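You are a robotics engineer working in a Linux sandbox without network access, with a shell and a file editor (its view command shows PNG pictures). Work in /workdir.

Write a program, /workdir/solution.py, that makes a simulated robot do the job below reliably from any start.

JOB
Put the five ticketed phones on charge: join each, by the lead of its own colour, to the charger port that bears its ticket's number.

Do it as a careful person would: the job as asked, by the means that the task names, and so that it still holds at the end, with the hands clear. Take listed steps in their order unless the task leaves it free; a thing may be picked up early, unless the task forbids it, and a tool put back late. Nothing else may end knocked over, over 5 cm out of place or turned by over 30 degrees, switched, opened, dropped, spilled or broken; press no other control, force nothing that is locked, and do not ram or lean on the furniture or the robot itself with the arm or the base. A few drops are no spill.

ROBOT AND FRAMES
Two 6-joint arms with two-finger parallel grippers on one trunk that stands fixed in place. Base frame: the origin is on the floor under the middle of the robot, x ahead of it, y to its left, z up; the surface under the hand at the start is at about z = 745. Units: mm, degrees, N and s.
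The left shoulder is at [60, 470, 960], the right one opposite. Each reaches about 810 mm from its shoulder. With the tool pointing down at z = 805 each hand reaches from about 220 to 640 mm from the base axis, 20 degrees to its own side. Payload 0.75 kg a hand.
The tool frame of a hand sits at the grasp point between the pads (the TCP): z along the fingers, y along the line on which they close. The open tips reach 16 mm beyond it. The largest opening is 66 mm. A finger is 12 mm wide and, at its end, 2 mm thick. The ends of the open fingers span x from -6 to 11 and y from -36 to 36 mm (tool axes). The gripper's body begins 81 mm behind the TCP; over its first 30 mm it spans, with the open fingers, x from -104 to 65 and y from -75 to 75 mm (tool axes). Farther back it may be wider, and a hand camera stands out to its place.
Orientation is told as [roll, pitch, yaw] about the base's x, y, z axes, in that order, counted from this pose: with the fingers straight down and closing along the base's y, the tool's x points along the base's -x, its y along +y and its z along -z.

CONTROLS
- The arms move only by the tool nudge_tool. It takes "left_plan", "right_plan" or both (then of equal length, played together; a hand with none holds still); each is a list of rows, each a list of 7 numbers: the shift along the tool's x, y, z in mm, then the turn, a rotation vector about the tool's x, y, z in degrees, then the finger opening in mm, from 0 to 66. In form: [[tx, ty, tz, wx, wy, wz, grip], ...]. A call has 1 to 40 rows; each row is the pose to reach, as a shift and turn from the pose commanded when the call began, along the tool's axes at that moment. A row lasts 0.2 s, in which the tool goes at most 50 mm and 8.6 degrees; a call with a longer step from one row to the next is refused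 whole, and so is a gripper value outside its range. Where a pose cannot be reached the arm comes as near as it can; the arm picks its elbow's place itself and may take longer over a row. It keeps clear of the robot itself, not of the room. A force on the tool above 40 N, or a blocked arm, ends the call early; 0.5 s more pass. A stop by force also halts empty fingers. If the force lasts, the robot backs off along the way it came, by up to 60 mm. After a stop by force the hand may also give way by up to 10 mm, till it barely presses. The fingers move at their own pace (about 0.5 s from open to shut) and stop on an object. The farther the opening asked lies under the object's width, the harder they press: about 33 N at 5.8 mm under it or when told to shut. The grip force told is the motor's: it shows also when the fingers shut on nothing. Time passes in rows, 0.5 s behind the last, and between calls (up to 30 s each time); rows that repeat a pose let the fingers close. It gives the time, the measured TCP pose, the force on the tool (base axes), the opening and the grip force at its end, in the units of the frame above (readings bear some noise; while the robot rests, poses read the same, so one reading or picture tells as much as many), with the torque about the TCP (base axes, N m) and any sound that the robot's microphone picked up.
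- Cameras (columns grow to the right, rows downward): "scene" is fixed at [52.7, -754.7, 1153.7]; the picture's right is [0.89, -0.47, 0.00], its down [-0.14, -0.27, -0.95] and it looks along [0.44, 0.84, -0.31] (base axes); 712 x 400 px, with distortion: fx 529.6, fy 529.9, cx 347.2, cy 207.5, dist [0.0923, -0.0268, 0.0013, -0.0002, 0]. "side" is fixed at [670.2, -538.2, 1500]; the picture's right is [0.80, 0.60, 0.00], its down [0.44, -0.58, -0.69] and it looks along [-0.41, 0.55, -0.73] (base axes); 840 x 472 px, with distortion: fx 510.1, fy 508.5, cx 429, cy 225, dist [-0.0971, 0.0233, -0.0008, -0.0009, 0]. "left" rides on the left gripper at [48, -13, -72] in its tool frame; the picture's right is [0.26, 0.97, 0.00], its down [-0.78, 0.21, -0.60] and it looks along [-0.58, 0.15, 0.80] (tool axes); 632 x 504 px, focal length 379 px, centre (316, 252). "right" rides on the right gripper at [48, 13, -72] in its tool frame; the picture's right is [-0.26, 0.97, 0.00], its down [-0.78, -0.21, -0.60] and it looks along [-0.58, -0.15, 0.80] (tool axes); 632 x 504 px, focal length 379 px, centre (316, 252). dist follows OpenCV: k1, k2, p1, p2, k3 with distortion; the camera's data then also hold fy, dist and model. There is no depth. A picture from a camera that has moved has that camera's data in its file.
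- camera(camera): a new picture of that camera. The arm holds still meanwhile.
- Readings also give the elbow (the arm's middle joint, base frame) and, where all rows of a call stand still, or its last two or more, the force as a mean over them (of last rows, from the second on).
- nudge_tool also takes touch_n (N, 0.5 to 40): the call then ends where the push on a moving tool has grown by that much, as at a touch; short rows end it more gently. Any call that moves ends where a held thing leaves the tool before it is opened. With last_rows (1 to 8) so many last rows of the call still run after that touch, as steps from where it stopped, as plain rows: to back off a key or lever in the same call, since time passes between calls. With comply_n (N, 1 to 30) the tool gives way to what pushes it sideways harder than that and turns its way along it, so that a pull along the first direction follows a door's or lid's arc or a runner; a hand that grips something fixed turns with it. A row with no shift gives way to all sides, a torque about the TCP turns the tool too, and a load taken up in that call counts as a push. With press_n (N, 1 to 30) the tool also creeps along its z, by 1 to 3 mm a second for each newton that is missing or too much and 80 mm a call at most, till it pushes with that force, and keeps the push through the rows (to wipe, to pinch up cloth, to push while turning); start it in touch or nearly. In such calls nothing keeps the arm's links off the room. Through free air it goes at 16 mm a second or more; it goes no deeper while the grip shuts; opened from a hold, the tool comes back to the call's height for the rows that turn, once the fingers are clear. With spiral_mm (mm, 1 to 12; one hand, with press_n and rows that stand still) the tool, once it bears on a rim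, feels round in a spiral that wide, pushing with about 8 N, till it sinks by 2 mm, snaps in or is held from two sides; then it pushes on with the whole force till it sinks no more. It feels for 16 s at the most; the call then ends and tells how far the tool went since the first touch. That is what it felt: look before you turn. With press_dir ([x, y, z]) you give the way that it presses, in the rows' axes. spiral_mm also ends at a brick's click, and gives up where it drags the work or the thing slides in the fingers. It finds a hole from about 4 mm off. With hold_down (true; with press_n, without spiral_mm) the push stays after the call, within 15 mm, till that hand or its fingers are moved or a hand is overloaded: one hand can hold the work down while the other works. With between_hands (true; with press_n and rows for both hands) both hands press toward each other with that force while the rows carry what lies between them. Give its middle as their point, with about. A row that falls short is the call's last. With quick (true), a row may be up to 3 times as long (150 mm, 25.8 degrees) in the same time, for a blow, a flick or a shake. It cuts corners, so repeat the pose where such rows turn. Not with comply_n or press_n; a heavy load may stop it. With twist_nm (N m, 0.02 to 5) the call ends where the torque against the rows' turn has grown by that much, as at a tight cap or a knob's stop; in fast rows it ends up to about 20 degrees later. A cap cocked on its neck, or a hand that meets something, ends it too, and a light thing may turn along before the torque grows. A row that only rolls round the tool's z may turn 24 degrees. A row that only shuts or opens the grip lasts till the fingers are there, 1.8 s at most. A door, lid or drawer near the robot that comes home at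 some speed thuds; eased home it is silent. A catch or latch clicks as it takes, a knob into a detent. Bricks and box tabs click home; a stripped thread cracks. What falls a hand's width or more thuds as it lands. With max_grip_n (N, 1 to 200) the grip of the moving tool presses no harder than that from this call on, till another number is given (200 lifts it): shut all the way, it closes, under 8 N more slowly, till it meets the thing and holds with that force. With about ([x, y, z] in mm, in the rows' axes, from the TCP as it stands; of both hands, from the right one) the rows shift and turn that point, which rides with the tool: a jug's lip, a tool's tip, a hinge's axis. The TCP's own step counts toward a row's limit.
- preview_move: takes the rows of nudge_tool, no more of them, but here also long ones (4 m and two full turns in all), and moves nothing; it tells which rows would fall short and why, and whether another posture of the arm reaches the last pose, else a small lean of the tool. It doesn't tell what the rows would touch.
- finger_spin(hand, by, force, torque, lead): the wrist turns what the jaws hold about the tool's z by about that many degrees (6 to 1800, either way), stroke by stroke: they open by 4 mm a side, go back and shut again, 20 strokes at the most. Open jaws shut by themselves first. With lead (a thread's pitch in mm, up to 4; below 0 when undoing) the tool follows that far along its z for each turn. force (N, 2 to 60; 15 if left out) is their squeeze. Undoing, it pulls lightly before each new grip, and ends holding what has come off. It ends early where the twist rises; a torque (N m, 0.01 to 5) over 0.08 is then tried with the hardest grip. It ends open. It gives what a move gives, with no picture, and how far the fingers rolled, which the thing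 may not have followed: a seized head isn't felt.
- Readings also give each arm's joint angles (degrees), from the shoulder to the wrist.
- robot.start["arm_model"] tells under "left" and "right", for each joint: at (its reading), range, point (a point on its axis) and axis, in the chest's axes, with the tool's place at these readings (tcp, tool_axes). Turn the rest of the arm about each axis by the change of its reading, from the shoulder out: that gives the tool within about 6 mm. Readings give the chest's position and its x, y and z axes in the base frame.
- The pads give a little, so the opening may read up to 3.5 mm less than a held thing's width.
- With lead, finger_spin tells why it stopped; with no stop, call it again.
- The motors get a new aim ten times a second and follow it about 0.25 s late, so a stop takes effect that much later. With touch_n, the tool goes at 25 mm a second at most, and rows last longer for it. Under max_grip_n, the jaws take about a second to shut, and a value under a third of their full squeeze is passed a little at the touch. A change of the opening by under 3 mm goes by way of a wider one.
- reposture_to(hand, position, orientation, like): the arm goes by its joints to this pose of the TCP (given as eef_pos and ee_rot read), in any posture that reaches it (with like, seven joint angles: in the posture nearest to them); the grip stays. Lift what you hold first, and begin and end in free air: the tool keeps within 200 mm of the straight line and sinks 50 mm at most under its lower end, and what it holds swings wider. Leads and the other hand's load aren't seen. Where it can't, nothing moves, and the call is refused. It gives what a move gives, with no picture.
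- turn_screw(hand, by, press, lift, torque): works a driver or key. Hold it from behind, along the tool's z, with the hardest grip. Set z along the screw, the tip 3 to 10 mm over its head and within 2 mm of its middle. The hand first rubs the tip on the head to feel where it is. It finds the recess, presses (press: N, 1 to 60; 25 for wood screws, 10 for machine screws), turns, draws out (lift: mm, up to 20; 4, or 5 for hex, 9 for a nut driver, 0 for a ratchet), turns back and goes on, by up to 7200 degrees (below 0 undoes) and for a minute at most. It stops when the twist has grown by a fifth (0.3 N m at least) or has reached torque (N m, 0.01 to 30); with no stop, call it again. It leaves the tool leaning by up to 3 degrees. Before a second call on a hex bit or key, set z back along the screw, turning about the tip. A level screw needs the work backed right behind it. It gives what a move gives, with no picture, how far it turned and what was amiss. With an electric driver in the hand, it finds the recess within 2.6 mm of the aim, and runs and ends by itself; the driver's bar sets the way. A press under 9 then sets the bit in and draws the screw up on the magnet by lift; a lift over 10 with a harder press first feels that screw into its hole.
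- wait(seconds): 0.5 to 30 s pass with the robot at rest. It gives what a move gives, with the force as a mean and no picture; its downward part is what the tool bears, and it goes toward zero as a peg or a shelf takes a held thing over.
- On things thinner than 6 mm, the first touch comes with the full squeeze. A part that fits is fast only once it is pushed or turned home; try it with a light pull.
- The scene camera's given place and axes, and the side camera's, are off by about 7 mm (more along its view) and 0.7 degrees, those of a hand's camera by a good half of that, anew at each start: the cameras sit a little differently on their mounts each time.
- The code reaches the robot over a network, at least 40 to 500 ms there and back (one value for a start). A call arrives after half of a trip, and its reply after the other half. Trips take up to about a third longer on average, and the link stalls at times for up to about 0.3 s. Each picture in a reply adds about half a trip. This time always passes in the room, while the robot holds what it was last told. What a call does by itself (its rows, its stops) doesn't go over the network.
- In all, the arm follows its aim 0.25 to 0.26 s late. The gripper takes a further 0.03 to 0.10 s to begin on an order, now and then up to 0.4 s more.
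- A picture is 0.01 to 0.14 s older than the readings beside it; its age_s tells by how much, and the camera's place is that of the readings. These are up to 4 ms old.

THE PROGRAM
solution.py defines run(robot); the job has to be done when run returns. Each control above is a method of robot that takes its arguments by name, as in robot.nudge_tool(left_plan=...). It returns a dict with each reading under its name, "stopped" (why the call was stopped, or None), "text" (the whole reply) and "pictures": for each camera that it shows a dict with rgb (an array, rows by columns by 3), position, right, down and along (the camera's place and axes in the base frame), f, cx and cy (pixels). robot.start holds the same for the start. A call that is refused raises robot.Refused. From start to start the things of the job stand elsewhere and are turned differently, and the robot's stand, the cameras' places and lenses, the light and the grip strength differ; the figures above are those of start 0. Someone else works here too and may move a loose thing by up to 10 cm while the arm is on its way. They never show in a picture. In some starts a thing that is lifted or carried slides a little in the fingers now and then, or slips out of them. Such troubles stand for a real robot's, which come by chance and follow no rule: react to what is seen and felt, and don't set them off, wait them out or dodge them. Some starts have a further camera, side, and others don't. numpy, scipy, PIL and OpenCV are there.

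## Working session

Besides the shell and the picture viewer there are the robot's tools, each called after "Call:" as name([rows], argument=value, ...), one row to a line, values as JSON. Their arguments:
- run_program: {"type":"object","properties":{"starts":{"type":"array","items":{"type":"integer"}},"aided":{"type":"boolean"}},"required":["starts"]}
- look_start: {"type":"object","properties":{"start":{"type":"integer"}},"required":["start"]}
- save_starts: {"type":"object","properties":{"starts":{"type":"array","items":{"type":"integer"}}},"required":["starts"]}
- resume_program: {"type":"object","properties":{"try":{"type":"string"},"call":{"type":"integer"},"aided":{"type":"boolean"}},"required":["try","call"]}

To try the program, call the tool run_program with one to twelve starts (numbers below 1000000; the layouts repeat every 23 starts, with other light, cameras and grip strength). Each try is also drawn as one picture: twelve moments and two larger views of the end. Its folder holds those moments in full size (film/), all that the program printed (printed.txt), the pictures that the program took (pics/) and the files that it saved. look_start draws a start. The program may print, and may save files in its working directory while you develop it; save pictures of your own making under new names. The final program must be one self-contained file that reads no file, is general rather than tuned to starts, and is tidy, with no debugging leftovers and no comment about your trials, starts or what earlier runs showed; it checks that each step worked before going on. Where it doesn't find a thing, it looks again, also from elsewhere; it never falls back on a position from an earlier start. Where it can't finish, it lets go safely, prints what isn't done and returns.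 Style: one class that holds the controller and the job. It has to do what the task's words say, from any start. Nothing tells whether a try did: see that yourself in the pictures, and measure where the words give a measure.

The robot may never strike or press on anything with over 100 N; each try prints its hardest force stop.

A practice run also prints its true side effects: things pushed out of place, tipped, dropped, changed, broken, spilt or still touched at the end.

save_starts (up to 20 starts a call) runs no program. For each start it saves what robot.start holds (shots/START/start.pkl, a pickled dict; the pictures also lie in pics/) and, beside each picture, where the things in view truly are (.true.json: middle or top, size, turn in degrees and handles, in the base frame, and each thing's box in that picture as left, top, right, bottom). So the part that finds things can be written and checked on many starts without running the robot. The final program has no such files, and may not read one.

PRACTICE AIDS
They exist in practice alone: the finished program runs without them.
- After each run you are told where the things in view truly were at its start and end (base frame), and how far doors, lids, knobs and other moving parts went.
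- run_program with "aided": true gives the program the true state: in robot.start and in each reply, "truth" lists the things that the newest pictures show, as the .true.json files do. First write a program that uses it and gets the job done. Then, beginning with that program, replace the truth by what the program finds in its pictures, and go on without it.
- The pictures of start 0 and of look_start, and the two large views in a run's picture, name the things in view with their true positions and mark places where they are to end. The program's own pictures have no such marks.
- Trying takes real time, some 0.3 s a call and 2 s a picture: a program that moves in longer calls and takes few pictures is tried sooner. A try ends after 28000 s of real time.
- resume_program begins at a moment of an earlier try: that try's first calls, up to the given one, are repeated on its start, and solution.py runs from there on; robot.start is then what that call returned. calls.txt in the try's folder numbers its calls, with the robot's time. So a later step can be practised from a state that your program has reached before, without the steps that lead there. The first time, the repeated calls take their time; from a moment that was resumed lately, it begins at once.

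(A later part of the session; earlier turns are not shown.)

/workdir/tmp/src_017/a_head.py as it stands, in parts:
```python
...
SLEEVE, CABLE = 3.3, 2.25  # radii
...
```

View /workdir/tmp/m.png

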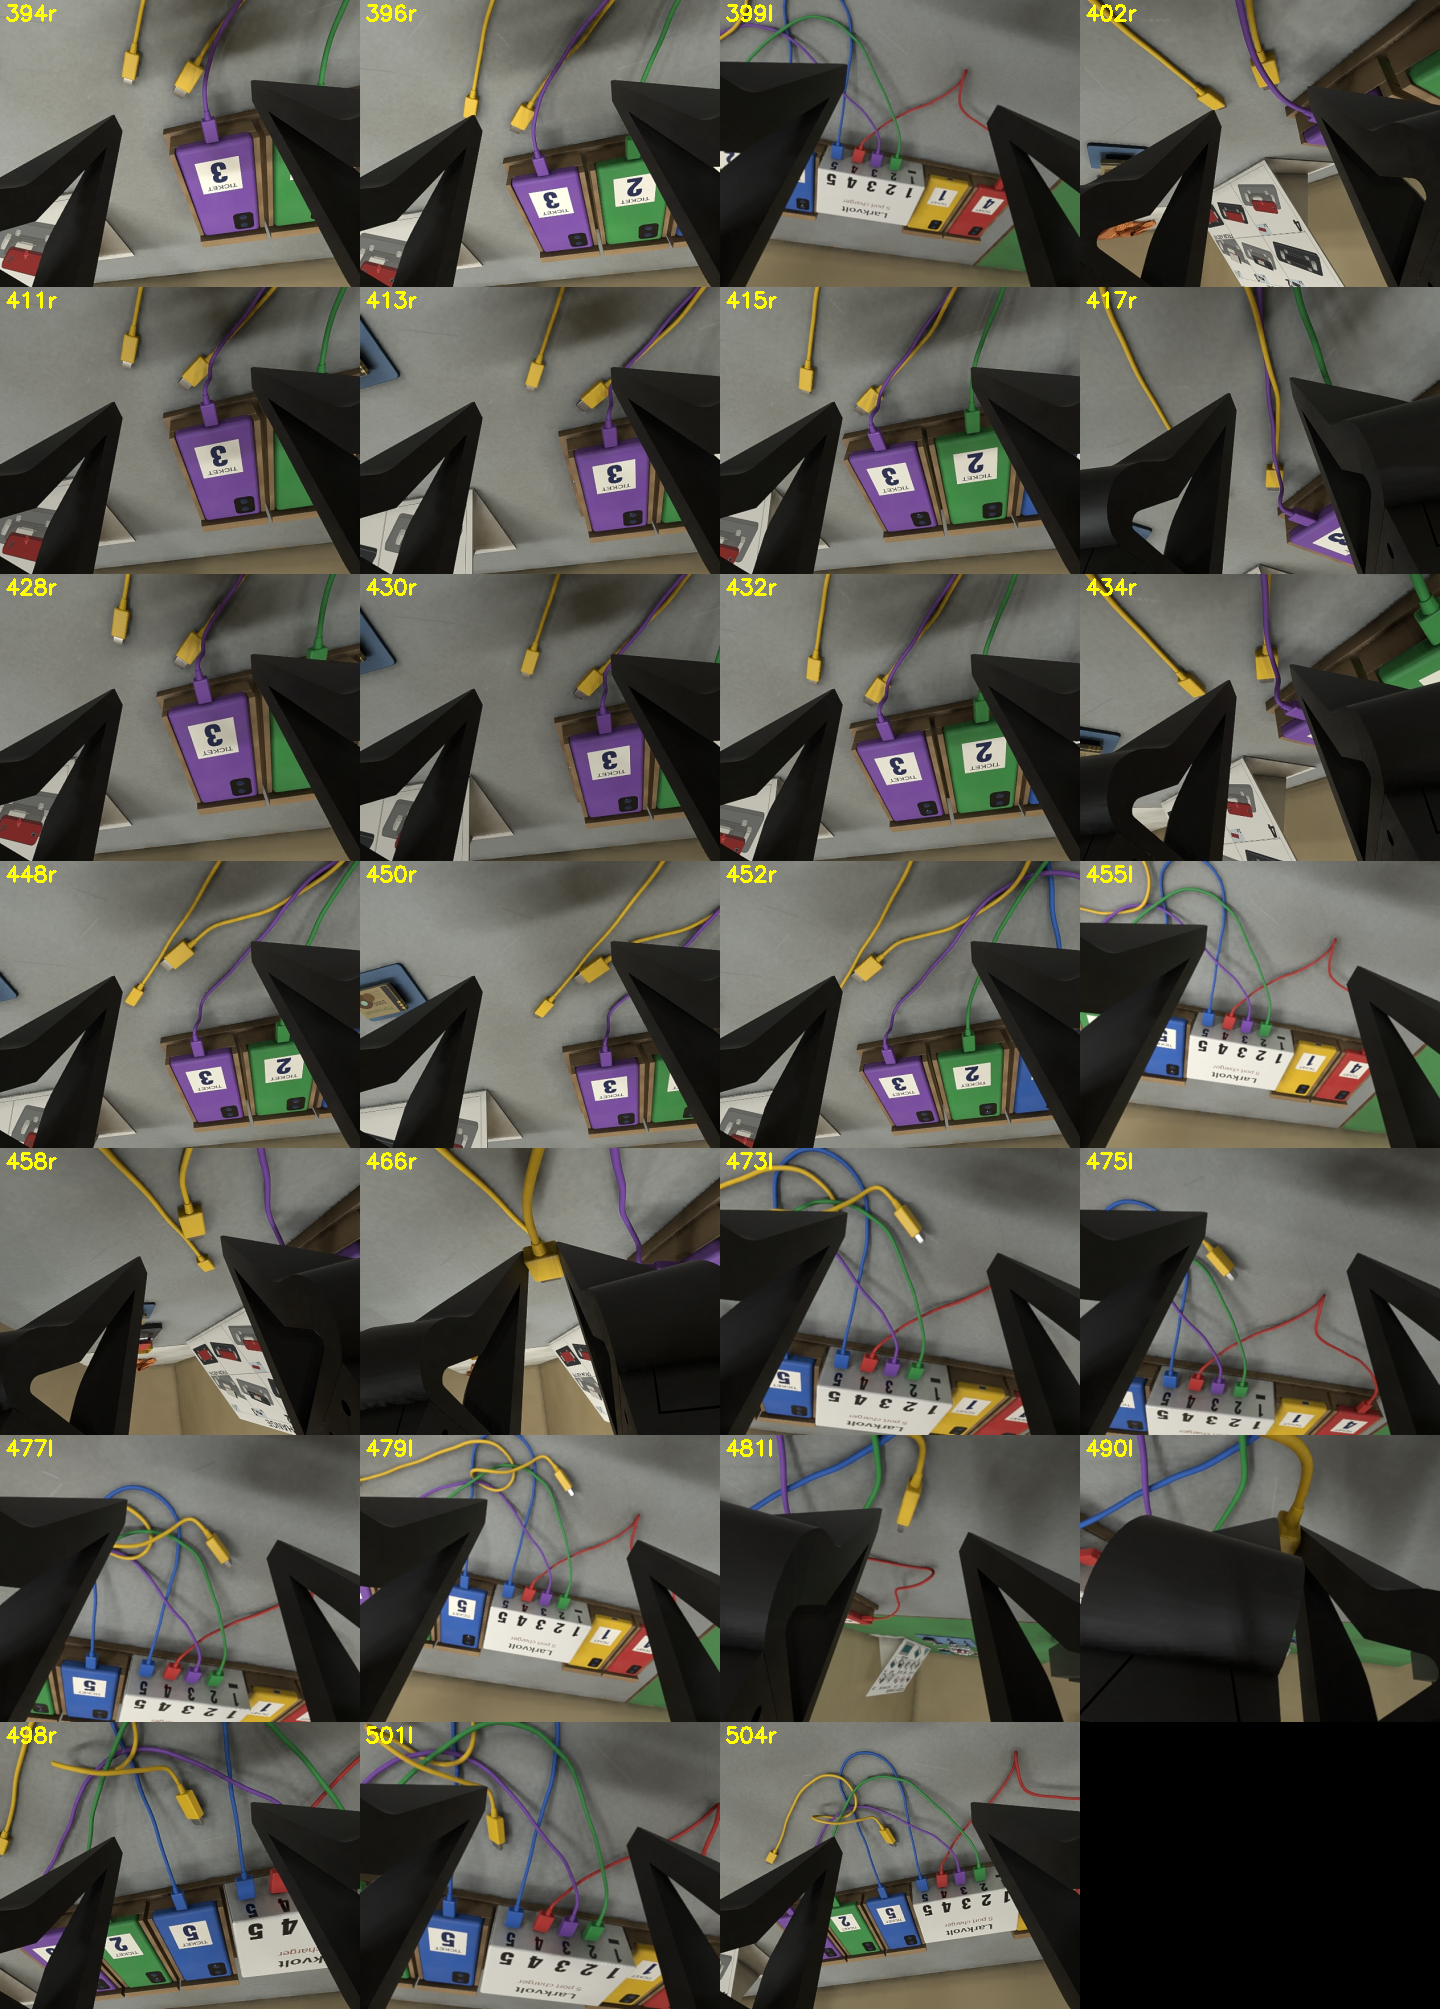

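```bash
cd /workdir && grep -E "ORDER|^CK|SETBACK|TRIED.*True| leg | spot | found |INSPECTED|DRAPED|pop|grip 0" runs/017_start9/notes.txt | cut -c1-150 | awk '/ORDER/{print} /ADVANCE small green/{p=1} p' | grep -v "^ spot" | uniq
```

```text
ORDER ['large red', 'small red', 'large purple', 'small purple', 'small green', 'large green', 'small blue', 'large blue', 'large yellow', 'small yell
CK 193 t308 ADVANCE small green
 found small green [-51.9  77.8   3.9] [ 0.1  1.7 -0.5] TRUE [-52.3  77.8   4. ] yaw -1.0 tilt 90 z[0. 8.]
 leg left relay cost 4.6 grip 0.1 [-17.8   0.   17. ] [  0. -33.   0.] 26.210731731760532 body cpu 0.2
 grip 0 -> 11.6 23.0 F [-0.8 -1.1  1.9]
CK 215 t356 ADVANCE small green
 found small green [-162.1  -94.7    3.9] [ -0.1  -1.8 -96. ] TRUE [-162.8  -94.7    4. ] yaw 265.0 tilt 90 z[0. 8.]
 leg right direct cost 0.6 grip 0.6 [-13.2   0.   16.6] [  0. -18.   0.] 26.209852168828967 body cpu 0.2
SETBACK small green RuntimeError('the right hand cannot reach that far')
CK 218 t364 ADVANCE small green
 found small green [-161.7  -94.8    3.4] [  0.3   0.1 -94.9] TRUE [-162.8  -94.7    4. ] yaw 265.0 tilt 90 z[0. 8.]
 leg right direct cost 1.1 grip 1.1 [-13.2   0.   16.6] [  0. -18.   0.] 26.225440318725482 body cpu 0.3
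SETBACK small green RuntimeError('the right hand cannot reach that far')
CK 222 t370 ADVANCE small green
 found small green [-161.8  -94.6    3.6] [  0.2  -1.1 -95.4] TRUE [-162.8  -94.7    4. ] yaw 265.0 tilt 90 z[0. 8.]
 leg right direct cost 0.9 grip 0.9 [-13.2   0.   16.6] [  0. -18.   0.] 26.214180199534326 body cpu 0.4
SETBACK small green RuntimeError('the right hand cannot reach that far')
CK 226 t376 ADVANCE small green
 found small green [-161.8  -94.8    3.8] [  0.3  -2.7 -95.7] TRUE [-162.8  -94.7    4. ] yaw 265.0 tilt 90 z[0. 8.]
 leg right direct cost 1.7 grip 1.7 [-10.2   0.   16.6] [  0. -18.   0.] 20.22732901272128 body cpu 0.3
SETBACK small green RuntimeError('the right hand cannot reach that far')
CK 230 t382 ADVANCE small green
 found small green [-161.8  -94.6    3.2] [  0.1  -1.  -95.8] TRUE [-162.8  -94.7    4. ] yaw 265.0 tilt 90 z[0. 8.]
 leg right direct cost 0.6 grip 0.6 [-13.2   0.   16.6] [  0. -18.   0.] 26.21354262365201 body cpu 0.1
SETBACK small green RuntimeError('the right hand cannot reach that far')
CK 234 t387 ADVANCE small green
 found small green [-161.9  -94.6    3.8] [  0.1  -2.6 -96. ] TRUE [-162.8  -94.7    4. ] yaw 265.0 tilt 90 z[0. 8.]
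 leg right direct cost 1.2 grip 1.2 [-13.2   0.   16.6] [  0. -18.   0.] 26.21267287981248 body cpu 0.3
SETBACK small green RuntimeError('the right hand cannot reach that far')
CK 238 t393 ADVANCE large green
 found large green [-50.7 129.8   4.3] [ 0.7  2.2 -2.9] TRUE [-50.6 129.6   4. ] yaw -3.0 tilt 90 z[0. 9.]
 leg left direct cost 0.1 grip 0.1 [-17.4   0.   16.4] [  0. -33.   0.] 30.770518381163306 body cpu 0.2
 grip 0 -> 16.0 22.7 F [-1.3  0.8  1.6]
TRIED large green True t461
CK 283 t461 ADVANCE small blue
 found small blue [-123.7  181.5    4. ] [ 0.  -0.6 -4.2] TRUE [-124.3  181.4    4. ] yaw -4.0 tilt 90 z[0. 8.]
 leg left relay cost 4.6 grip 0.1 [-17.8   0.   17. ] [  0. -33.   0.] 26.200517698761377 body cpu 0.1
 grip 0 -> 11.3 22.8 F [0.2 0.1 1.8]
CK 305 t508 ADVANCE small blue
 found small blue [-205.  -100.2    2.5] [  0.3  -0.8 -60. ] TRUE [-205.6 -100.6    4. ] yaw -60.0 tilt 90 z[0. 8.]
 leg right direct cost 0.1 grip 0.1 [-17.8   0.   16.9] [  0. -33.   0.] 26.228719372417792 body cpu 0.2
 grip 0 -> 11.5 23.0 F [-1.  -4.   1.5]
TRIED small blue True t574
CK 347 t574 ADVANCE large blue
 found large blue [-120.4  238.5    2.8] [-0.6 -1.7 55. ] TRUE [-122.2  237.9    4. ] yaw 55.0 tilt 90 z[0. 9.]
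 leg left direct cost 0.6 grip 0.4 [-20.9   0.   16.4] [  0. -33.   0.] 30.762335933031153 body cpu 0.1
 grip 0 -> 16.1 23.5 F [-1.2 -0.5  0.7]
TRIED large blue True t645
CK 394 t645 ADVANCE large yellow
 found large yellow [ -37.7 -271.8    5. ] [-0.7  2.5 11.5] TRUE [ -37.7 -271.2    4. ] yaw 12.0 tilt 90 z[0. 9.]
 leg right relay cost 4.9 grip 0.3 [-15.    0.   16.3] [  0. -25.   0.] 30.766789059061807 body cpu 0.1
 grip 0 -> 16.2 22.9 F [ 0.8 -0.2  4.7]
CK 416 t694 ADVANCE large yellow
 found large yellow [-182.2  -22.8    3.7] [-0.8 -1.8 61.9] TRUE [-182.9  -22.6    4. ] yaw 61.0 tilt 90 z[0. 9.]
 leg left direct cost 0.3 grip 0.3 [-15.    0.   16.3] [  0. -25.   0.] 30.781365815908565 body cpu 0.2
 grip 0 -> 16.1 22.9 F [-1.   2.8  2.4]
TRIED large yellow True t754
CK 454 t754 ADVANCE small yellow
 found small yellow [ -51.8 -302.9    3.7] [  0.3   2.4 -59.1] TRUE [ -52.8 -303.7    4. ] yaw -61.0 tilt 90 z[0. 8.]
 leg right relay cost 11.8 grip 7.3 [-17.8   0.   16.9] [  0. -33.   0.] 26.226041370592768 body cpu 0.1
 leg right relay cost 7.3 grip 2.8 [-17.8   0.   16.9] [  0. -33.   0.] 26.226041370592768 body cpu 0.1
 grip 0 -> 11.5 22.3 F [-2.6 -0.9  1.6]
CK 475 t797 ADVANCE small yellow
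 found small yellow [-178.    -4.4    4.7] [ 1.3  1.5 54.2] TRUE [-178.9   -4.9    7. ] yaw 54.0 tilt 90 z[ 0. 14.]
 leg left direct cost 0.6 grip 0.6 [-17.7   0.   16.9] [  0. -33.   0.] 20.317966151174154 body cpu 0.2
SETBACK small yellow RuntimeError('the fingers came down on something')
CK 487 t823 ADVANCE small yellow
 found small yellow [-168.4  -12.7    3.9] [ 0.3 -1.8 44.5] TRUE [-169.8  -12.8    7. ] yaw 45.0 tilt 90 z[ 0. 14.]
 leg left direct cost 5.7 grip 5.7 [-12.3   0.   16.9] [  0. -25.   0.] 26.22923550142533 body cpu 0.1
 leg left direct cost 4.5 grip 4.5 [-10.2   0.   16.6] [  0. -18.   0.] 26.22923550142533 body cpu 0.1
 grip 0 -> 11.6 22.9 F [ 0.2 -2.9  5.7]
CK 507 t859 ADVANCE small yellow
 found small yellow [-225.8  -12.4    3.7] [-0.1  0.3 75.8] TRUE [-227.7  -12.5    6. ] yaw 75.0 tilt 90 z[ 0. 11.]
 leg left direct cost 0.5 grip 0.5 [-15.3   0.   16.9] [  0. -25.   0.] 26.211552426274107 body cpu 0.1
 grip 0 -> 13.2 22.9 F [-1.3  2.1  2.1]
TRIED small yellow True t949
CK 571 t949 ADVANCE small green
 found small green [-131.8  -80.5    7.1] [  0.7  -9.2 -80.8] TRUE [-130.9  -80.5    4. ] yaw -76.0 tilt 90 z[0. 8.]
 leg right relay cost 11.5 grip 8.5 [-28.   -0.3  13. ] [0.  0.  3.2] 15 CABLE cpu 0.2
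 leg right relay cost 10.0 grip 7.0 [-53.   -1.7  13. ] [ 0.  0. -0.] 15 CABLE cpu 0.2
 grip 0 -> 0.0 18.2 F [-2.  -2.4  3.2]
SETBACK small green RuntimeError('the fingers did not close on it alone')
CK 588 t983 ADVANCE small green
 found small green [-125.   -81.2    4.9] [  0.2  -3.4 -82.2] TRUE [-124.8  -81.7    4. ] yaw -82.0 tilt 90 z[0. 8.]
 leg right relay cost 7.5 grip 4.5 [-48.1  -1.1  13. ] [ 0.   0.  -6.4] 15 CABLE cpu 0.4
 leg right relay cost 5.6 grip 2.6 [-47.9  -1.4  13. ] [ 0.  0. -0.] 15 CABLE cpu 0.2
 grip 0 -> 2.1 22.4 F [-0.8 -1.3  8.6]
SETBACK small green RuntimeError('the right hand cannot reach that far')
    heard 609 ['heard: pop, pop']
CK 612 t1034 INSPECT
INSPECTED ['small green', 'large yellow', 'small yellow']
CK 631 t1066 ADVANCE large yellow
 found large yellow [-44.3  56.3   4.7] [-0.3  1.2  4.4] TRUE [-45.6  56.6   6. ] yaw 4.0 tilt 78 z[-2. 14.]
 leg left direct cost 1.8 grip 1.8 [-14.4   0.   16.4] [  0. -33.   0.] 24.733875238515274 body cpu 0.1
 grip 0 -> 16.1 23.1 F [-2.4  1.6  1.3]
TRIED large yellow True t1121
CK 668 t1121 ADVANCE small yellow
 found small yellow [-133.5   70.     2.6] [ 0.5 27.3 38.2] TRUE [-135.4   70.7    9. ] yaw 50.0 tilt 67 z[-2. 21.]
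 leg left relay cost 6.3 grip 3.3 [-11.4   0.   17.2] [  0. -33.   0.] 20.248939872522662 body cpu 0.1
 leg left relay cost 6.2 grip 3.2 [-11.4   0.   17.2] [  0. -33.   0.] 26.248939872522662 body cpu 0.2
 grip 0 -> 11.7 23.1 F [ 0.7 -0.8  0.1]
CK 701 t1187 ADVANCE small yellow
 found small yellow [-221.1 -179.2    4.7] [  0.5   1.3 -41.6] TRUE [-235.6 -166.3    7. ] yaw 139.0 tilt 90 z[ 0. 15.]
 leg left direct cost 0.7 grip 0.7 [-14.8   0.   16.9] [  0. -33.   0.] 26.242446673481556 body cpu 0.1
SETBACK small yellow RuntimeError('the fingers came down on something')
CK 716 t1222 ADVANCE small yellow
 found small yellow [-219.9 -172.6   11.3] [ 90.  -14.  -43.5] TRUE [-233.2 -162.     7. ] yaw 145.0 tilt 90 z[ 0. 15.]
 leg left relay cost 3.6 grip 0.6 [-19.9   0.   14.9] [  0. -33.   0.] 21.700000000000003 body cpu 0.1
 grip 0 -> 6.7 23.4 F [-0.2  2.3  2. ]
CK 739 t1274 ADVANCE small green
 found small green [-105.6  -72.5    5.1] [  0.   -3.2 -70. ] TRUE [-105.9  -72.2    4. ] yaw -69.0 tilt 90 z[0. 8.]
 leg right relay cost 7.8 grip 4.8 [-5.5  0.  14.6] [0. 0. 0.] 26.20082514387465 body cpu 0.2
 leg right relay cost 9.0 grip 6.0 [-5.5  0.  14.6] [0. 0. 0.] 20.20082514387465 body cpu 0.2
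 grip 0 -> 11.7 22.8 F [-2.1 -1.8  3.7]
   DRAPED
SETBACK small green RuntimeError('something else came up with it')
CK 768 t1339 ADVANCE small green
 found small green [ -91.5 -107.1    4.5] [  0.2  -1.3 -76.4] TRUE [ -92.9 -107.5    8. ] yaw -76.0 tilt 92 z[ 3. 12.]
 leg right relay cost 6.5 grip 3.5 [-27.8   0.3  13. ] [ 0.   0.  -3.2] 15 CABLE cpu 0.1
 leg right relay cost 7.5 grip 4.5 [-26.    0.   14.5] [  0.   0. 180.] 20.2210611967854 body cpu 0.1
 grip 0 -> 11.6 22.8 F [-2.5 -1.9  0.6]
SETBACK small green RuntimeError('the right hand was stopped: stopped in row 8 (right hand): the held thing left the tool; the commanded pose is now t
CK 789 t1379 ADVANCE small green
 found small green [-111.   -89.4    3.5] [ -0.1   0.3 -78.7] TRUE [-111.3  -90.6    4. ] yaw -79.0 tilt 90 z[0. 8.]
 leg right relay cost 7.4 grip 4.4 [-12.    0.   14.5] [0. 0. 0.] 20.208036150008304 body cpu 0.2
 leg right relay cost 8.5 grip 5.5 [-5.5  0.  14.5] [0. 0. 0.] 20.208036150008304 body cpu 0.1
 grip 0 -> 11.5 22.9 F [0.5 0.9 4. ]
CK 814 t1436 ADVANCE small green
 found small green [ -92.5 -223.5    3.4] [  0.3   1.7 -76. ] TRUE [ -93.7 -223.5    5. ] yaw -75.0 tilt 83 z[-1. 11.]
 leg right direct cost 0.8 grip 0.8 [-17.8   0.   16.9] [  0. -33.   0.] 20.229187179287337 body cpu 0.2
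 grip 0 -> 11.9 22.8 F [-2.3 -2.7  0.7]
TRIED small green True t1502
CK 857 t1502 ADVANCE small yellow
```

```bash
cd /workdir && for a in "3 125" "3 152" "4 761" "7 632" "7 696" "7 723" "9 1147" "5 905" "9 788" "6 1073"; do set -- $a; echo "== $a"; grep -E " found " <(head -$2 runs/017_start$1/notes.txt) | tail -1 | cut -c1-150;  sed -n "$(($2)),$(($2+16))p" runs/017_start$1/notes.txt | awk '/SETBACK/{exit} {print}' | grep -v "trim to" | cut -c1-170; done
```

```text
== 3 125
 found small blue [-197.9 -222.     3.2] [ 0.3  6.4 97.2] TRUE [-196.2 -238.6    5. ] yaw -78.0 tilt 95 z[ 0. 11.]
   approach [-197.  -220.9    5. ] [  0.5  -0.2 101.1] TRUE [-196.2 -238.6    5. ] yaw -78.0 tilt 95 z[ 0. 11.] goal [-193.6 -238.3   20.9] [  0.  -33.  101.1]
 grip 1 -> 0.0 15.8 F [-0.1 -0.3  0.5]
  #73 r t163 [-191.7 -235.5   30. ] [ -0.3 -32.9 101.1] want [ 441 1036 -659] miss [ 27   7 -51 -32 -26  70] F [-1.3 -0.3  1.8] w 0.0 j5 30 
  #74 r t164 [-193.1 -237.3   28.5] [ -0.1 -32.8 101. ] want [-13   2  45] miss [  3   5 -15  11   5 -27] F [-0.2  1.4  2.1] w 0.0 j5 30 
   settled 0.4 above
 grip 26.22489203824219 -> 25.6 0.0 F [1.8 0.3 2.6]
  #76 r t166 [-190.9 -238.3   27.6] [  0.4 -32.9 100.6] want [ 24 134 -57] miss [-40 -93   9 -16  47   5] F [-3.6 -7.4 16.9] w 26.8 j5 30 
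   settled 6.7 above
== 3 152
 found small blue [-205.3 -224.     3.4] [-0.5 -0.7 86.3] TRUE [-206.6 -240.7    4. ] yaw 266.0 tilt 90 z[0. 8.]
   approach [-204.7 -222.4    3.4] [-0.  -1.7 86.9] TRUE [-206.6 -240.7    4. ] yaw 266.0 tilt 90 z[0. 8.] goal [-205.5 -235.5   20.4] [ -0.  -18.   86.9]
 grip 1 -> 0.0 15.4 F [ 0.2 -0.4  1.2]
  #86 r t188 [-204.1 -234.8   29.6] [ -0.  -18.1  86.6] want [ 203  883 -311] miss [ -6   0 -24 -13   7  35] F [-0.7 -1.   1.3] w 0.0 j5 22 
  #87 r t189 [-205.5 -235.    27.4] [ -0.2 -17.8  87.1] want [ 7 19 10] miss [ 14   5  -2 -30 -18  -7] F [ 0.9 -0.3  3.4] w 0.0 j5 22 
   settled -0.3 above
 grip 26.248584531988087 -> 25.7 0.1 F [ 0.9 -0.4  4.2]
  #89 r t191 [-203.3 -234.7   26.9] [  0.  -17.8  86.9] want [ 11 125 -53] miss [ -35  -95   16   79   25 -102] F [-4.  -9.1 14.8] w 26.2 j5 23 
   settled 6.5 above
== 4 761
 found large blue [-161.1 -499.6   10.7] [85.7 -6.2 91.5] TRUE [-99.1 251.1   4. ] yaw 46.0 tilt 90 z[0. 9.]
   approach [-161.1 -499.6   10.7] [85.7 -6.2 91.5] TRUE [-99.1 251.1   4. ] yaw 46.0 tilt 90 z[0. 9.] goal [-160.6 -517.8   20.8] [  0.  -33.   91.5]
 grip 1 -> 0.1 25.7 F [ 0.  -0.2 -0.1]
  #470 r t844 [-157.9 -519.9   41.2] [ -0.2 -32.8  91.3] want [439 268 406] miss [-12  24 -44   4 -21  20] F [ 0.5 -0.3  0.6] w 0.1 j5 58 
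  #471 r t845 [-160.2 -517.4   40.6] [  0.1 -33.1  91.2] want [ 15 -11  47] miss [  0  14  -8  15   8 -11] F [ 1.7 -1.6 -2. ] w 0.1 j5 58 
   settled -0.3 above
 grip 23.7659189952831 -> 23.9 0.0 F [ 1.5 -0.6 -2.2]
  #473 r t847 [-160.  -517.3   35.4] [  1.4 -34.5  90.2] want [  -4  300 -139] miss [ -32 -122   20   42  112    0] F [-6.7  0.9 20.9] w 23.1 j5 59 
   settled 14.7 above
== 7 632
 found large purple [-226.8   56.8    5.7] [ 0.7  0.4 67.1] TRUE [-227.6   56.7    9. ] yaw 66.0 tilt 90 z[ 0. 18.]
   approach [-227.1   57.7    8.3] [  0.  -10.1  67.1] TRUE [-227.6   56.7    9. ] yaw 66.0 tilt 90 z[ 0. 18.] goal [-233.8   41.9   20.7] [  0.  -33.   67.1]
 grip 1 -> 0.0 26.0 F [-0.7  1.1  1. ]
  #404 l t766 [-233.6   39.6   34.5] [ -0.1 -32.6  66.8] want [-266  -88  962] miss [  8  -7 -22   4 -18 -33] F [ 0.9 -3.3 -1. ] w 0.0 j5 84 
  #405 l t768 [-233.5   42.5   31.5] [  0.2 -33.   66.7] want [-10  14  27] miss [  0  10  10 -14 -12  12] F [ 0.5 -0.4  0.8] w 0.0 j5 83 
   settled -1.1 above
 grip 30.77252500351663 -> 30.9 0.2 F [-0.2 -1.5  1.2]
  #407 l t770 [-232.3   41.9   28.5] [  0.6 -33.9  66.8] want [   7  186 -119] miss [ -9 -65 -33 -14 118  -2] F [-3.   6.5 13.3] w 30.2 j5 85 
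   settled 7.9 above
== 7 696
 found large purple [-208.7   51.2    7.4] [ 0.8 -6.5 57.3] TRUE [-211.3   49.     9. ] yaw 56.0 tilt 90 z[ 0. 19.]
   approach [-207.1   51.1    6.9] [ 0.  -6.5 53.3] TRUE [-211.3   49.     9. ] yaw 56.0 tilt 90 z[ 0. 19.] goal [-221.4   32.    20.7] [  0.  -33.   53.3]
 grip 1 -> 0.0 25.9 F [ 0.  -1.5  0.8]
  #437 l t857 [-220.7   28.5   38.4] [ -0.7 -32.6  53.9] want [-270  -71 1001] miss [  2 -35 -57  20  26   2] F [ 0.4 -2.9 -0.9] w 0.0 j5 78 
  #438 l t858 [-219.    28.8   37. ] [ -1.  -32.8  53.5] want [-8 63 23] miss [  9 -54   2 -63 -48  -1] F [ 1.2 -3.9  7.7] w 0.0 j5 78 
   settled 4.4 above
 grip 30.78041793012936 -> 31.1 0.1 F [ 0.4 -1.4  2.4]
  #440 l t861 [-216.7   33.1   28.1] [  0.7 -34.3  52.7] want [  26  169 -125] miss [-30 -49 -38 -67 111 -46] F [-0.5  2.9 15.1] w 31.5 j5 79 
   settled 7.5 above
== 7 723
 found large purple [-223.2   60.6    5.9] [ 1.5  2.2 71.3] TRUE [-224.1   59.9    9. ] yaw 70.0 tilt 90 z[ 0. 18.]
   approach [-221.8   61.3    6.6] [ 0.9 -0.9 69.8] TRUE [-224.1   59.9    9. ] yaw 70.0 tilt 90 z[ 0. 18.] goal [-228.2   44.    20.7] [  0.  -25.   69.8]
 grip 1 -> 0.0 25.5 F [-0.1  0.4  0.7]
  #450 l t884 [-230.3   41.9   31.3] [  0.3 -24.7  70. ] want [-195   80  738] miss [ 13   2 -38  58  33   5] F [ 0.4 -0.8  0.4] w 0.0 j5 76 
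  #451 l t885 [-227.5   42.7   30.1] [  0.2 -24.6  70.1] want [-38  28  -6] miss [  2 -11  -5  -4 -21 -20] F [-2.   1.7  1.8] w 0.0 j5 76 
   settled 0.8 above
 grip 30.846109706840807 -> 30.8 0.1 F [-1.2  1.6  2.7]
  #453 l t888 [-226.6   42.8   28.4] [  0.1 -25.1  69.9] want [  3 140 -50] miss [  6 -99  19 -38  25   4] F [-1.9  4.5 12.5] w 30.3 j5 76 
   settled 7.6 above
== 9 1147
 found small yellow [-221.1 -179.2    4.7] [  0.5   1.3 -41.6] TRUE [-235.6 -166.3    7. ] yaw 139.0 tilt 90 z[ 0. 15.]
   approach [-219.5 -179.4    5.3] [  0.1  -3.5 -41.5] TRUE [-235.6 -166.3    7. ] yaw 139.0 tilt 90 z[ 0. 15.] goal [-230.5 -169.6   20.8] [  0.  -33.  -41.5]
 grip 1 -> 0.2 15.9 F [-0.4  0.5  0.5]
  #711 l t1214 [-229.2 -173.8   34.5] [ -1.1 -33.5 -40.5] want [ -257  1013 -1170] miss [-12  30 -84  40 -33  18] F [-1.8  4.   1. ] w 0.2 j5 32 
  #712 l t1215 [-229.9 -170.7   32.3] [ -0.7 -32.9 -40.8] want [  0 -27  96] miss [ -5  11 -37  28   7 -36] F [-0.2 -2.8 -0.1] w 0.2 j5 32 
   settled 0.7 above
 grip 26.242446673481556 -> 26.0 0.1 F [ 0.7 -4.  -0.8]
  #714 l t1217 [-228.8 -171.2   30.9] [ -0.4 -33.  -41. ] want [  5 154 -77] miss [  -4 -102   19  -28   16    6] F [-1.7  6.6  8.2] w 26.5 j5 33 
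   settled 10.1 above
== 5 905
 found small blue [-174.5 -110.1    3.1] [  0.3   0.4 -61.4] TRUE [-174.9 -110.7    4. ] yaw -62.0 tilt 90 z[0. 8.]
   approach [-174.1 -111.1    3.1] [  0.2  -0.2 -62.6] TRUE [-174.9 -110.7    4. ] yaw -62.0 tilt 90 z[0. 8.] goal [-182.3  -95.3   20.8] [  0.  -33.  -62.6]
 grip 1 -> 0.1 20.0 F [-1.1 -2.5  1.3]
  #560 r t995 [-180.8  -94.5   37. ] [  0.4 -32.8 -63.1] want [-281 -391 1548] miss [-13 -36 -26   3  24   9] F [ 1.4  3.9 -2. ] w 0.1 j5 93 
  #561 r t996 [-181.2  -93.1   31.3] [  0.6 -32.5 -62.7] want [ 12  67 -13] miss [  2 -21  27  -7 -93   1] F [0.1 0.1 0.7] w 0.1 j5 92 
  #562 r t997 [-183.3  -97.7   29.3] [ -0.5 -33.3 -62.3] want [  1 -32  76] miss [-3 29 -1  4 47 -3] F [ 3.2  4.9 -1.6] w 0.1 j5 92 
  #563 r t998 [-183.   -95.9   28. ] [ -0.3 -33.3 -62.6] want [  1  31 -75] miss [  2  41 -47   6  50   9] F [-2.4 -5.   3.5] w 0.1 j5 93 
   settled -3.5 above
 grip 26.229839141214537 -> 26.1 0.1 F [0.5 2.4 1.4]
  #565 r t1001 [-182.1  -94.6   27.2] [ -0.2 -33.2 -62.5] want [ -5 105 -69] miss [  4 -84  35  -8  17  -5] F [-2.5 -3.9  6.5] w 25.7 j5 93 
   settled 6.5 above
== 9 788
 found small yellow [-178.    -4.4    4.7] [ 1.3  1.5 54.2] TRUE [-178.9   -4.9    7. ] yaw 54.0 tilt 90 z[ 0. 14.]
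   approach [-178.4   -4.5    8.7] [ 1.5 -8.2 53.7] TRUE [-178.9   -4.9    7. ] yaw 54.0 tilt 90 z[ 0. 14.] goal [-188.9  -18.7   21.8] [  0.  -33.   53.7]
 grip 1 -> 0.0 18.1 F [0.6 1.2 0.9]
  #482 l t815 [-188.2  -23.1   36.5] [ -0.4 -32.6  53.9] want [-247 -144 1032] miss [   6   39 -151   20   59  -32] F [ 1.3 -3.7 -1. ] w 0.0 j5 84 
  #483 l t816 [-188.7  -17.6   30.4] [  0.3 -33.3  53.3] want [-12  10  76] miss [  6  -8  73 -36 -66  22] F [ 0.5 -0.5  1.5] w 0.0 j5 83 
   settled -2.3 above
 grip 20.317966151174154 -> 19.7 0.1 F [-1.   0.3  1.3]
  #485 l t819 [-187.3  -20.2   26.8] [  0.1 -33.5  53.5] want [   5  152 -137] miss [ -3 -44 -19 -21  19   7] F [-2.9  6.4  7. ] w 19.4 j5 83 
   settled 5.0 above
== 6 1073
 found large yellow [-184.1  107.7    4.2] [  0.    3.5 -38. ] TRUE [-186.9  110.4    9. ] yaw -33.0 tilt 83 z[-1. 19.]
   approach [-184.   108.9    6.4] [  0.   0. -36.] TRUE [-186.9  110.4    9. ] yaw -33.0 tilt 83 z[-1. 19.] goal [-194.5  116.6   20.5] [ -0. -18. -36.]
 grip 1 -> 0.0 23.1 F [-0.8 -0.4  0.4]
  #667 l t1303 [-193.3  115.3   34.5] [ -0.1 -18.2 -36.1] want [ -60  843 -286] miss [-11  -6 -24  63   2 -87] F [-1.1  1.   0.7] w 0.0 j5 14 
   settled 2.3 above
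 grip 30.699999999999996 -> 31.1 0.0 F [-1.1  1.8  0.9]
  #669 l t1306 [-192.   114.2   27.9] [ -0.  -17.6 -35.8] want [ 18 252 -84] miss [ -14 -112    9   37   -8  -17] F [-6.   7.3 19. ] w 30.7 j5 14 
   settled 7.4 above
```

```bash
cd /workdir && cat > k4.py <<'EOF'
import re,glob,sys
for f in sorted(glob.glob(f'runs/{sys.argv[1]}_start*/notes.txt'),key=lambda f:int(re.search(r'start(\d+)',f)[1])):
    L=open(f).read().split('\n'); seated=set(); pend={}; print('==',f.split('/')[1]); cur=None; count={}
    for l in L:
        if l.startswith('CK') and 'ADVANCE' in l: cur=l.split('ADVANCE ')[1]; ck=l.split()[1]
        if l.startswith(' found'):
            frm=re.search(r'\[(.*?)\] \[(.*?)\]',l); 
            if cur in pend:
                p=pend.pop(cur); t=re.search(r'TRUE.*',l)
                print('  ',p,'->',t and t[0][5:])
            here=[float(x) for x in frm[1].split()][:2]+[float(frm[2].split()[2])]
        if l.startswith(' spot'): spot=re.sub(r'\s+',' ',l[6:].split('cpu')[0])
        if l.startswith(' leg'): leg=l.split()[1][0]+' '+l.split()[2]+(' CABLE' if 'CABLE' in l else ''); spot=None; gripped=False
        if l.startswith(' grip 0'): spot=None; gripped=True
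        if l.startswith('TRIED'):
            if 'True' in l: seated.add(cur)
            elif spot and gripped:
                k,c=cur.split(); other=('large ' if k=='small' else 'small ')+c; count[cur]=count.get(cur,0)+1
                pend[cur]=f"{ck} {cur} #{count[cur]} {'SEATED' if other in seated else 'loose'} {leg} {[round(x) for x in here]} to {spot}"
            gripped=False
EOF
python k4.py 017
```

```text
== 017_start0
   64 small red #1 SEATED r relay [-88, -34, 15] to [-115. 50. 0.] [ 0. 0. 39.]  -> [-113.3   53.6    5. ] yaw 49.0 tilt 86 z[ 0. 10.]
   124 small green #1 loose l relay [-50, 100, -3] to [-145. -50. 0.] [ 0. 0. -46.1]  -> [-153.1  -49.7    4. ] yaw -84.0 tilt 88 z[0. 9.]
   146 small green #2 loose r direct [-152, -49, -84] to [-205. -50. 0.] [ 0. 0. -60.]  -> [-205.5  -57.6    4. ] yaw 260.0 tilt 89 z[0. 8.]
   255 large yellow #1 loose r relay [-57, -247, -26] to [-205. 10. 0.] [ 0. 0. 47.3]  -> [-204.4   17.3    7. ] yaw 79.0 tilt 75 z[-2. 15.]
   317 small yellow #1 SEATED r relay [-115, -252, -68] to [-175. -80. 0.] [ 0. 0. -19.2]  -> [-128.6 -136.4    4. ] yaw -16.0 tilt 90 z[0. 8.]
   335 small yellow #2 SEATED r relay [-128, -137, -17] to [-225. -40. 0.] [ 0. 0. 11.4]  -> [-170.3 -117.1    4. ] yaw -7.0 tilt 90 z[0. 8.]
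   355 small yellow #3 SEATED r relay [-170, -117, -7] to [-215. -40. 0.] [ 0. 0. 13.9]  -> [-163.3  -99.5    4. ] yaw 3.0 tilt 90 z[0. 8.]
   384 small yellow #4 SEATED r relay [-164, -99, 3] to [-125. 140. 0.] [ 0. 0. 60.]  -> [-150.7  128.6   10. ] yaw 131.0 tilt 64 z[-3. 23.]
   417 small yellow #5 SEATED l relay [-142, 132, 70] to [-195. 140. 0.] [ 0. 0. 45.]  -> [-164.5  116.     7. ] yaw -13.0 tilt 98 z[ 0. 14.]
   442 small yellow #6 SEATED l relay [-180, 120, 166] to [-95. 280. 0.] [ 0. 0. 60.]  -> [-106.9  248.3    7. ] yaw 264.0 tilt 64 z[-3. 18.]
   657 large blue #1 SEATED l relay [-158, 260, 77] to [-215. 120. 0.] [ 0. 0. 37.2]  -> [-253.   230.4    4. ] yaw 97.0 tilt 90 z[0. 9.]
   676 large blue #2 SEATED l relay [-253, 231, 97] to [-185. 10. 0.] [ 0. 0. 34.3]  -> [-186.3    7.6    7. ] yaw 25.0 tilt 72 z[-3. 17.]
== 017_start1
   100 small green #1 loose l relay [-61, 42, -6] to [-165. -150. 0.] [ 0. 0. -60.]  -> [-167.3 -149.9    4. ] yaw -65.0 tilt 89 z[0. 8.]
   228 large yellow #1 loose r relay [-94, -294, 18] to [-125. 20. 0.] [ 0. 0. 60.]  -> [-126.9   20.4    4. ] yaw 61.0 tilt 90 z[0. 9.]
   289 small yellow #1 SEATED r relay [-99, -304, -75] to [-115. -220. 0.] [ 0. 0. -51.3]  -> [-117.2 -221.3    4. ] yaw -57.0 tilt 90 z[0. 8.]
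   390 small purple #1 SEATED l relay [-251, -89, -123] to [-175. -180. 0.] [ 0. 0. -60.]  -> [-186.2 -166.7    4. ] yaw 269.0 tilt 90 z[0. 8.]
   420 small purple #2 SEATED r direct [-185, -166, -91] to [-225. -140. 0.] [ 0. 0. -60.]  -> [-232.8 -142.6    4. ] yaw 258.0 tilt 90 z[0. 8.]
   458 small blue #1 loose l relay [-88, 209, 22] to [-175. -180. 0.] [ 0. 0. -60.]  -> [-177.7 -178.5    4. ] yaw -75.0 tilt 90 z[0. 8.]
== 017_start2
   139 small green #1 loose l relay [-86, 95, 14] to [-55. 70. 0.] [0. 0. 8.8]  -> [-71.3  90.2   4. ] yaw 8.0 tilt 90 z[0. 8.]
   160 small green #2 loose l relay [-72, 90, 8] to [-175. -70. 0.] [ 0. 0. -38.1]  -> [-172.3  -73.6    4. ] yaw -40.0 tilt 90 z[0. 8.]
   260 large yellow #1 loose r relay [-33, -299, 5] to [-175. -10. 0.] [ 0. 0. 60.]  -> [-174.6   -9.3    4. ] yaw 66.0 tilt 90 z[0. 9.]
   322 small yellow #1 SEATED r relay [-65, -286, -63] to [-115. -80. 0.] [ 0. 0. -6.]  -> [-115.3  -81.1    4. ] yaw -7.0 tilt 88 z[0. 9.]
   419 large purple #1 SEATED r relay [-72, -131, -8] to [-135. -40. 0.] [ 0. 0. 18.1]  -> [-129.8    4.3    4. ] yaw 60.0 tilt 90 z[0. 9.]
   478 small blue #1 loose l relay [-110, 185, -20] to [-195. -90. 0.] [ 0. 0. -60.]  -> [-197.9  -90.7    4. ] yaw -62.0 tilt 90 z[0. 8.]
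== 017_start3
   26 small blue #1 loose l relay [-49, 192, 29] to [-185. -110. 0.] [ 0. 0. -57.2]  -> [-189.4 -114.4    7. ] yaw -73.0 tilt 90 z[ 0. 15.]
   46 small blue #2 loose r direct [-188, -114, -73] to [-215. -230. 0.] [ 0. 0. -45.]  -> [-196.2 -238.6    5. ] yaw -78.0 tilt 95 z[ 0. 11.]
   108 small blue #3 loose r relay [-196, -240, 59] to [-85. -90. 0.] [0. 0. 9.2]  -> [-94.6 -96.4   4. ] yaw 238.0 tilt 90 z[0. 8.]
   502 large yellow #1 loose r relay [-108, -236, 12] to [-145. 40. 0.] [ 0. 0. 60.]  -> [-141.6   38.2    4. ] yaw 59.0 tilt 90 z[0. 9.]
   570 small yellow #1 SEATED r relay [-101, -289, -63] to [-175. -210. 0.] [ 0. 0. -42.7]  -> [-180.2 -214.6    4. ] yaw -78.0 tilt 90 z[0. 8.]
== 017_start4
   64 small red #1 SEATED r relay [-108, -47, 40] to [-115. 70. 0.] [ 0. 0. 60.]  -> [-113.9   70.7    5. ] yaw 62.0 tilt 85 z[-1. 10.]
   119 small green #1 loose l relay [-48, 99, -17] to [-185. -90. 0.] [ 0. 0. -75.]  -> [-187.2  -91.6    4. ] yaw -78.0 tilt 90 z[0. 8.]
   220 large yellow #1 loose r relay [-73, -288, 11] to [-165. 70. 0.] [ 0. 0. 60.]  -> [-165.3   68.6    5. ] yaw 64.0 tilt 86 z[-1. 11.]
   283 small yellow #1 SEATED r relay [-86, -295, -68] to [-225. -60. 0.] [ 0. 0. -2.]  -> [-223.9  -79.7    4. ] yaw -62.0 tilt 90 z[0. 8.]
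   475 large blue #1 loose l relay [-100, 251, 45] to [-125. -70. 0.] [ 0. 0. -45.9]  -> [-126.3  -72.     5. ] yaw -56.0 tilt 86 z[-1. 11.]
== 017_start5
   26 small green #1 loose l relay [-35, 7, 2] to [ -85. -130. 0.] [ 0. 0. -23.1]  -> [ -84.3 -132.1    4. ] yaw -28.0 tilt 90 z[0. 8.]
   127 large yellow #1 loose r relay [-52, -317, 35] to [-125. 30. 0.] [ 0. 0. 60.]  -> [-125.    28.5    5. ] yaw 62.0 tilt 89 z[ 0. 10.]
   189 small yellow #1 SEATED r relay [-58, -300, -66] to [-145. 10. 0.] [ 0. 0. 24.]  -> [-152.    22.4    9. ] yaw 133.0 tilt 66 z[-3. 21.]
   232 small yellow #2 SEATED l relay [-153, 56, 138] to [-115. 170. 0.] [ 0. 0. 60.]  -> [-137.2  129.     8. ] yaw 145.0 tilt 61 z[-3. 19.]
   253 small yellow #3 SEATED l relay [-136, 128, 150] to [-195. 20. 0.] [ 0. 0. 45.]  -> [-203.7   12.1    7. ] yaw 245.0 tilt 89 z[ 0. 15.]
   274 small yellow #4 SEATED l relay [-196, 29, 68] to [-225. 20. 0.] [ 0. 0. 45.]  -> [-145.7  -14.9    4. ] yaw 44.0 tilt 90 z[0. 9.]
   473 large purple #1 SEATED r relay [-28, -176, 1] to [-195. -50. 0.] [ 0. 0. 36.5]  -> [-197.2  -40.7    4. ] yaw 78.0 tilt 90 z[0. 9.]
   492 large purple #2 SEATED l direct [-196, -41, 77] to [-215. -60. 0.] [ 0. 0. 60.]  -> [-219.4  -57.7    4. ] yaw 79.0 tilt 90 z[0. 9.]
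   532 small blue #1 loose l relay [-100, 206, -5] to [-175. -110. 0.] [ 0. 0. -60.]  -> [-174.9 -110.7    4. ] yaw -62.0 tilt 90 z[0. 8.]
   674 large purple #3 SEATED l relay [-219, -58, 79] to [-85. 20. 0.] [ 0. 0. 60.]  -> [-91.6  19.7   6. ] yaw 66.0 tilt 82 z[-1. 12.]
== 017_start6
   26 small blue #1 loose l relay [-66, 240, -30] to [-185. -90. 0.] [ 0. 0. -45.]  -> [-185.8  -91.7    4. ] yaw -61.0 tilt 88 z[0. 9.]
   244 large purple #1 SEATED r relay [-64, -177, -3] to [-135. -10. 0.] [ 0. 0. 43.9]  -> [-135.3  -11.7    5. ] yaw 48.0 tilt 89 z[ 0. 10.]
   426 large yellow #1 loose r relay CABLE [-29, -322, -51] to [-115. -300. 0.] [ 0. 0. -44.4]  -> [-102.2 -316.5    5. ] yaw -63.0 tilt 90 z[0. 9.]
   446 large yellow #2 loose r relay [-102, -316, -63] to [-175. -20. 0.] [ 0. 0. 21.3]  -> [-175.9  -25.5   13. ] yaw -17.0 tilt 105 z[ 0. 26.]
   470 large yellow #3 loose l relay [-178, -16, 54] to [-95. -90. 0.] [ 0. 0. 44.6]  -> [-103.2  -98.9    9. ] yaw 193.0 tilt 90 z[ 0. 19.]
   538 small yellow #1 loose r relay [-99, -311, -53] to [-145. 10. 0.] [ 0. 0. 38.]  -> [-152.7    9.5    5. ] yaw 75.0 tilt 82 z[-1. 11.]
   515 large yellow #4 loose r relay [-96, -78, 37] to [-225. -50. 0.] [ 0. 0. 44.4]  -> [-161.4  -19.5    8. ] yaw 139.0 tilt 80 z[ 0. 16.]
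   593 large yellow #5 SEATED l relay [-159, -20, 139] to [-115. 180. 0.] [ 0. 0. 60.]  -> [-137.4  128.    10. ] yaw 180.0 tilt 75 z[-2. 23.]
   615 large yellow #6 SEATED l relay [-128, 136, 91] to [-145. 170. 0.] [ 0. 0. 60.]  -> [-147.3   96.8   10. ] yaw -38.0 tilt 90 z[ 0. 19.]
   639 large yellow #7 SEATED l direct [-146, 94, -40] to [-185. 170. 0.] [ 0. 0. -18.3]  -> [-186.9  110.4    9. ] yaw -33.0 tilt 83 z[-1. 19.]
   671 large yellow #8 SEATED l direct [-196, 108, -26] to [-95. 10. 0.] [ 0. 0. -14.7]  -> [-81.   10.7  10. ] yaw 34.0 tilt 67 z[-3. 23.]
== 017_start7
   111 small green #1 loose l relay [-39, 125, -3] to [-145. -60. 0.] [ 0. 0. -56.8]  -> [-153.3  -59.7    4. ] yaw 268.0 tilt 90 z[0. 8.]
   131 small green #2 loose r relay [-153, -60, -92] to [-105. -200. 0.] [ 0. 0. -60.]  -> [-105.8 -201.7    4. ] yaw -61.0 tilt 87 z[0. 9.]
   228 large yellow #1 loose r relay [-56, -266, -4] to [-175. 0. 0.] [ 0. 0. 60.]  -> [-176.9   -1.6    4. ] yaw 61.0 tilt 90 z[0. 9.]
   291 small yellow #1 SEATED r relay [-76, -290, -70] to [-105. -50. 0.] [ 0. 0. -1.7]  -> [-106.3  -50.3    4. ] yaw -2.0 tilt 88 z[0. 9.]
   350 large purple #1 loose r relay [-36, -78, 8] to [-205. -40. 0.] [ 0. 0. 18.3]  -> [-193.8   -5.5    9. ] yaw 32.0 tilt 90 z[ 0. 18.]
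   379 large purple #2 loose l direct [-194, -5, 32] to [-225. 50. 0.] [ 0. 0. 32.7]  -> [-227.6   56.7    9. ] yaw 66.0 tilt 90 z[ 0. 18.]
   517 small blue #1 loose l relay [-42, 242, 28] to [-195. -80. 0.] [ 0. 0. -60.]  -> [-197.9  -81.5    4. ] yaw -76.0 tilt 90 z[0. 8.]
   455 large purple #3 loose l direct [-211, 55, 67] to [-165. 10. 0.] [ 0. 0. 60.]  -> [-159.4   16.3    9. ] yaw 39.0 tilt 90 z[ 0. 18.]
   627 large purple #4 SEATED l direct [-157, 18, 41] to [-125. -10. 0.] [ 0. 0. 15.6]  -> [-127.1    0.     8. ] yaw 21.0 tilt 90 z[ 0. 15.]
   645 large purple #5 SEATED l direct [-127, 1, 24] to [-175. -40. 0.] [ 0. 0. 11.8]  -> [-184.2    7.2    7. ] yaw 47.0 tilt 90 z[ 0. 14.]
== 017_start8
   188 large yellow #1 loose r relay [-145, -268, 39] to [-175. -10. 0.] [ 0. 0. 60.]  -> [-176.8  -11.7    4. ] yaw 60.0 tilt 90 z[0. 9.]
   249 small yellow #1 SEATED r relay [-120, -295, -76] to [-115. -90. 0.] [ 0. 0. -18.]  -> [-116.9  -95.3    4. ] yaw -22.0 tilt 87 z[0. 9.]
   304 large purple #1 loose r relay [-140, -126, 28] to [-175. -10. 0.] [ 0. 0. 60.]  -> [-176.6  -11.8    4. ] yaw 59.0 tilt 90 z[0. 9.]
   412 small blue #1 loose l relay [-50, 210, 30] to [-185. -70. 0.] [ 0. 0. -50.8]  -> [-187.6  -71.6    4. ] yaw -60.0 tilt 90 z[0. 8.]
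   435 small blue #2 loose r direct [-186, -71, -60] to [-225. -80. 0.] [ 0. 0. -60.]  -> [-229.   -85.2    4. ] yaw -70.0 tilt 90 z[0. 8.]
== 017_start9
   193 small green #1 loose l relay [-52, 78, 0] to [-155. -100. 0.] [ 0. 0. -51.4]  -> [-162.8  -94.7    4. ] yaw 265.0 tilt 90 z[0. 8.]
   283 small blue #1 loose l relay [-124, 182, -4] to [-205. -100. 0.] [ 0. 0. -60.]  -> [-205.6 -100.6    4. ] yaw -60.0 tilt 90 z[0. 8.]
   394 large yellow #1 loose r relay [-38, -272, 12] to [-185. -20. 0.] [ 0. 0. 60.]  -> [-182.9  -22.6    4. ] yaw 61.0 tilt 90 z[0. 9.]
   454 small yellow #1 SEATED r relay [-52, -303, -59] to [-175. -10. 0.] [ 0. 0. 22.8]  -> [-178.9   -4.9    7. ] yaw 54.0 tilt 90 z[ 0. 14.]
   487 small yellow #2 SEATED l direct [-168, -13, 44] to [-225. -10. 0.] [ 0. 0. 43.9]  -> [-227.7  -12.5    6. ] yaw 75.0 tilt 90 z[ 0. 11.]
   668 small yellow #3 SEATED l relay [-134, 70, 38] to [-215. -130. 0.] [ 0. 0. -15.6]  -> [-235.6 -166.3    7. ] yaw 139.0 tilt 90 z[ 0. 15.]
   588 small green #2 SEATED r relay CABLE [-125, -81, -82] to [-185. -110. 0.] [ 0. 0. -60.]  -> [-105.9  -72.2    4. ] yaw -69.0 tilt 90 z[0. 8.]
   739 small green #3 SEATED r relay [-106, -72, -70] to [ -95. -110. 0.] [ 0. 0. -75.]  -> [ -92.9 -107.5    8. ] yaw -76.0 tilt 92 z[ 3. 12.]
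   768 small green #4 SEATED r relay [-92, -107, -76] to [ -85. -220. 0.] [ 0. 0. -60.]  -> [-111.3  -90.6    4. ] yaw -79.0 tilt 90 z[0. 8.]
   789 small green #5 SEATED r relay [-111, -89, -79] to [ -95. -220. 0.] [ 0. 0. -60.]  -> [ -93.7 -223.5    5. ] yaw -75.0 tilt 83 z[-1. 11.]
== 017_start10
   258 small green #1 loose l relay [-72, 98, -24] to [-45. 70. 0.] [ 0. 0. -50.6]  -> [-41.1  74.6   4. ] yaw -38.0 tilt 90 z[0. 8.]
   279 small green #2 loose l relay [-41, 74, -38] to [-185. -190. 0.] [ 0. 0. -60.]  -> [-193.1 -173.2    5. ] yaw 249.0 tilt 87 z[0. 9.]
   300 small green #3 loose r relay [-193, -172, -114] to [-155. -240. 0.] [ 0. 0. -60.]  -> [-158.2 -237.7    4. ] yaw -85.0 tilt 90 z[0. 8.]
   413 large yellow #1 loose r relay [-51, -304, 14] to [-115. 0. 0.] [ 0. 0. 60.]  -> [-115.9   -0.6    5. ] yaw 61.0 tilt 84 z[-1. 11.]
   490 small yellow #1 SEATED r relay [-35, -291, -60] to [-155. -220. 0.] [ 0. 0. -39.7]  -> [-144.  -244.2    5. ] yaw -70.0 tilt 84 z[-1. 10.]
== 017_start11
   138 large purple #1 SEATED r relay [-40, -146, 13] to [-175. -30. 0.] [ 0. 0. 45.9]  -> [-181.2  -26.7    4. ] yaw 78.0 tilt 90 z[0. 9.]
   157 large purple #2 SEATED l direct [-180, -26, 78] to [-125. -10. 0.] [ 0. 0. 60.]  -> [-128.8  -14.2    4. ] yaw 68.0 tilt 90 z[0. 9.]
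```

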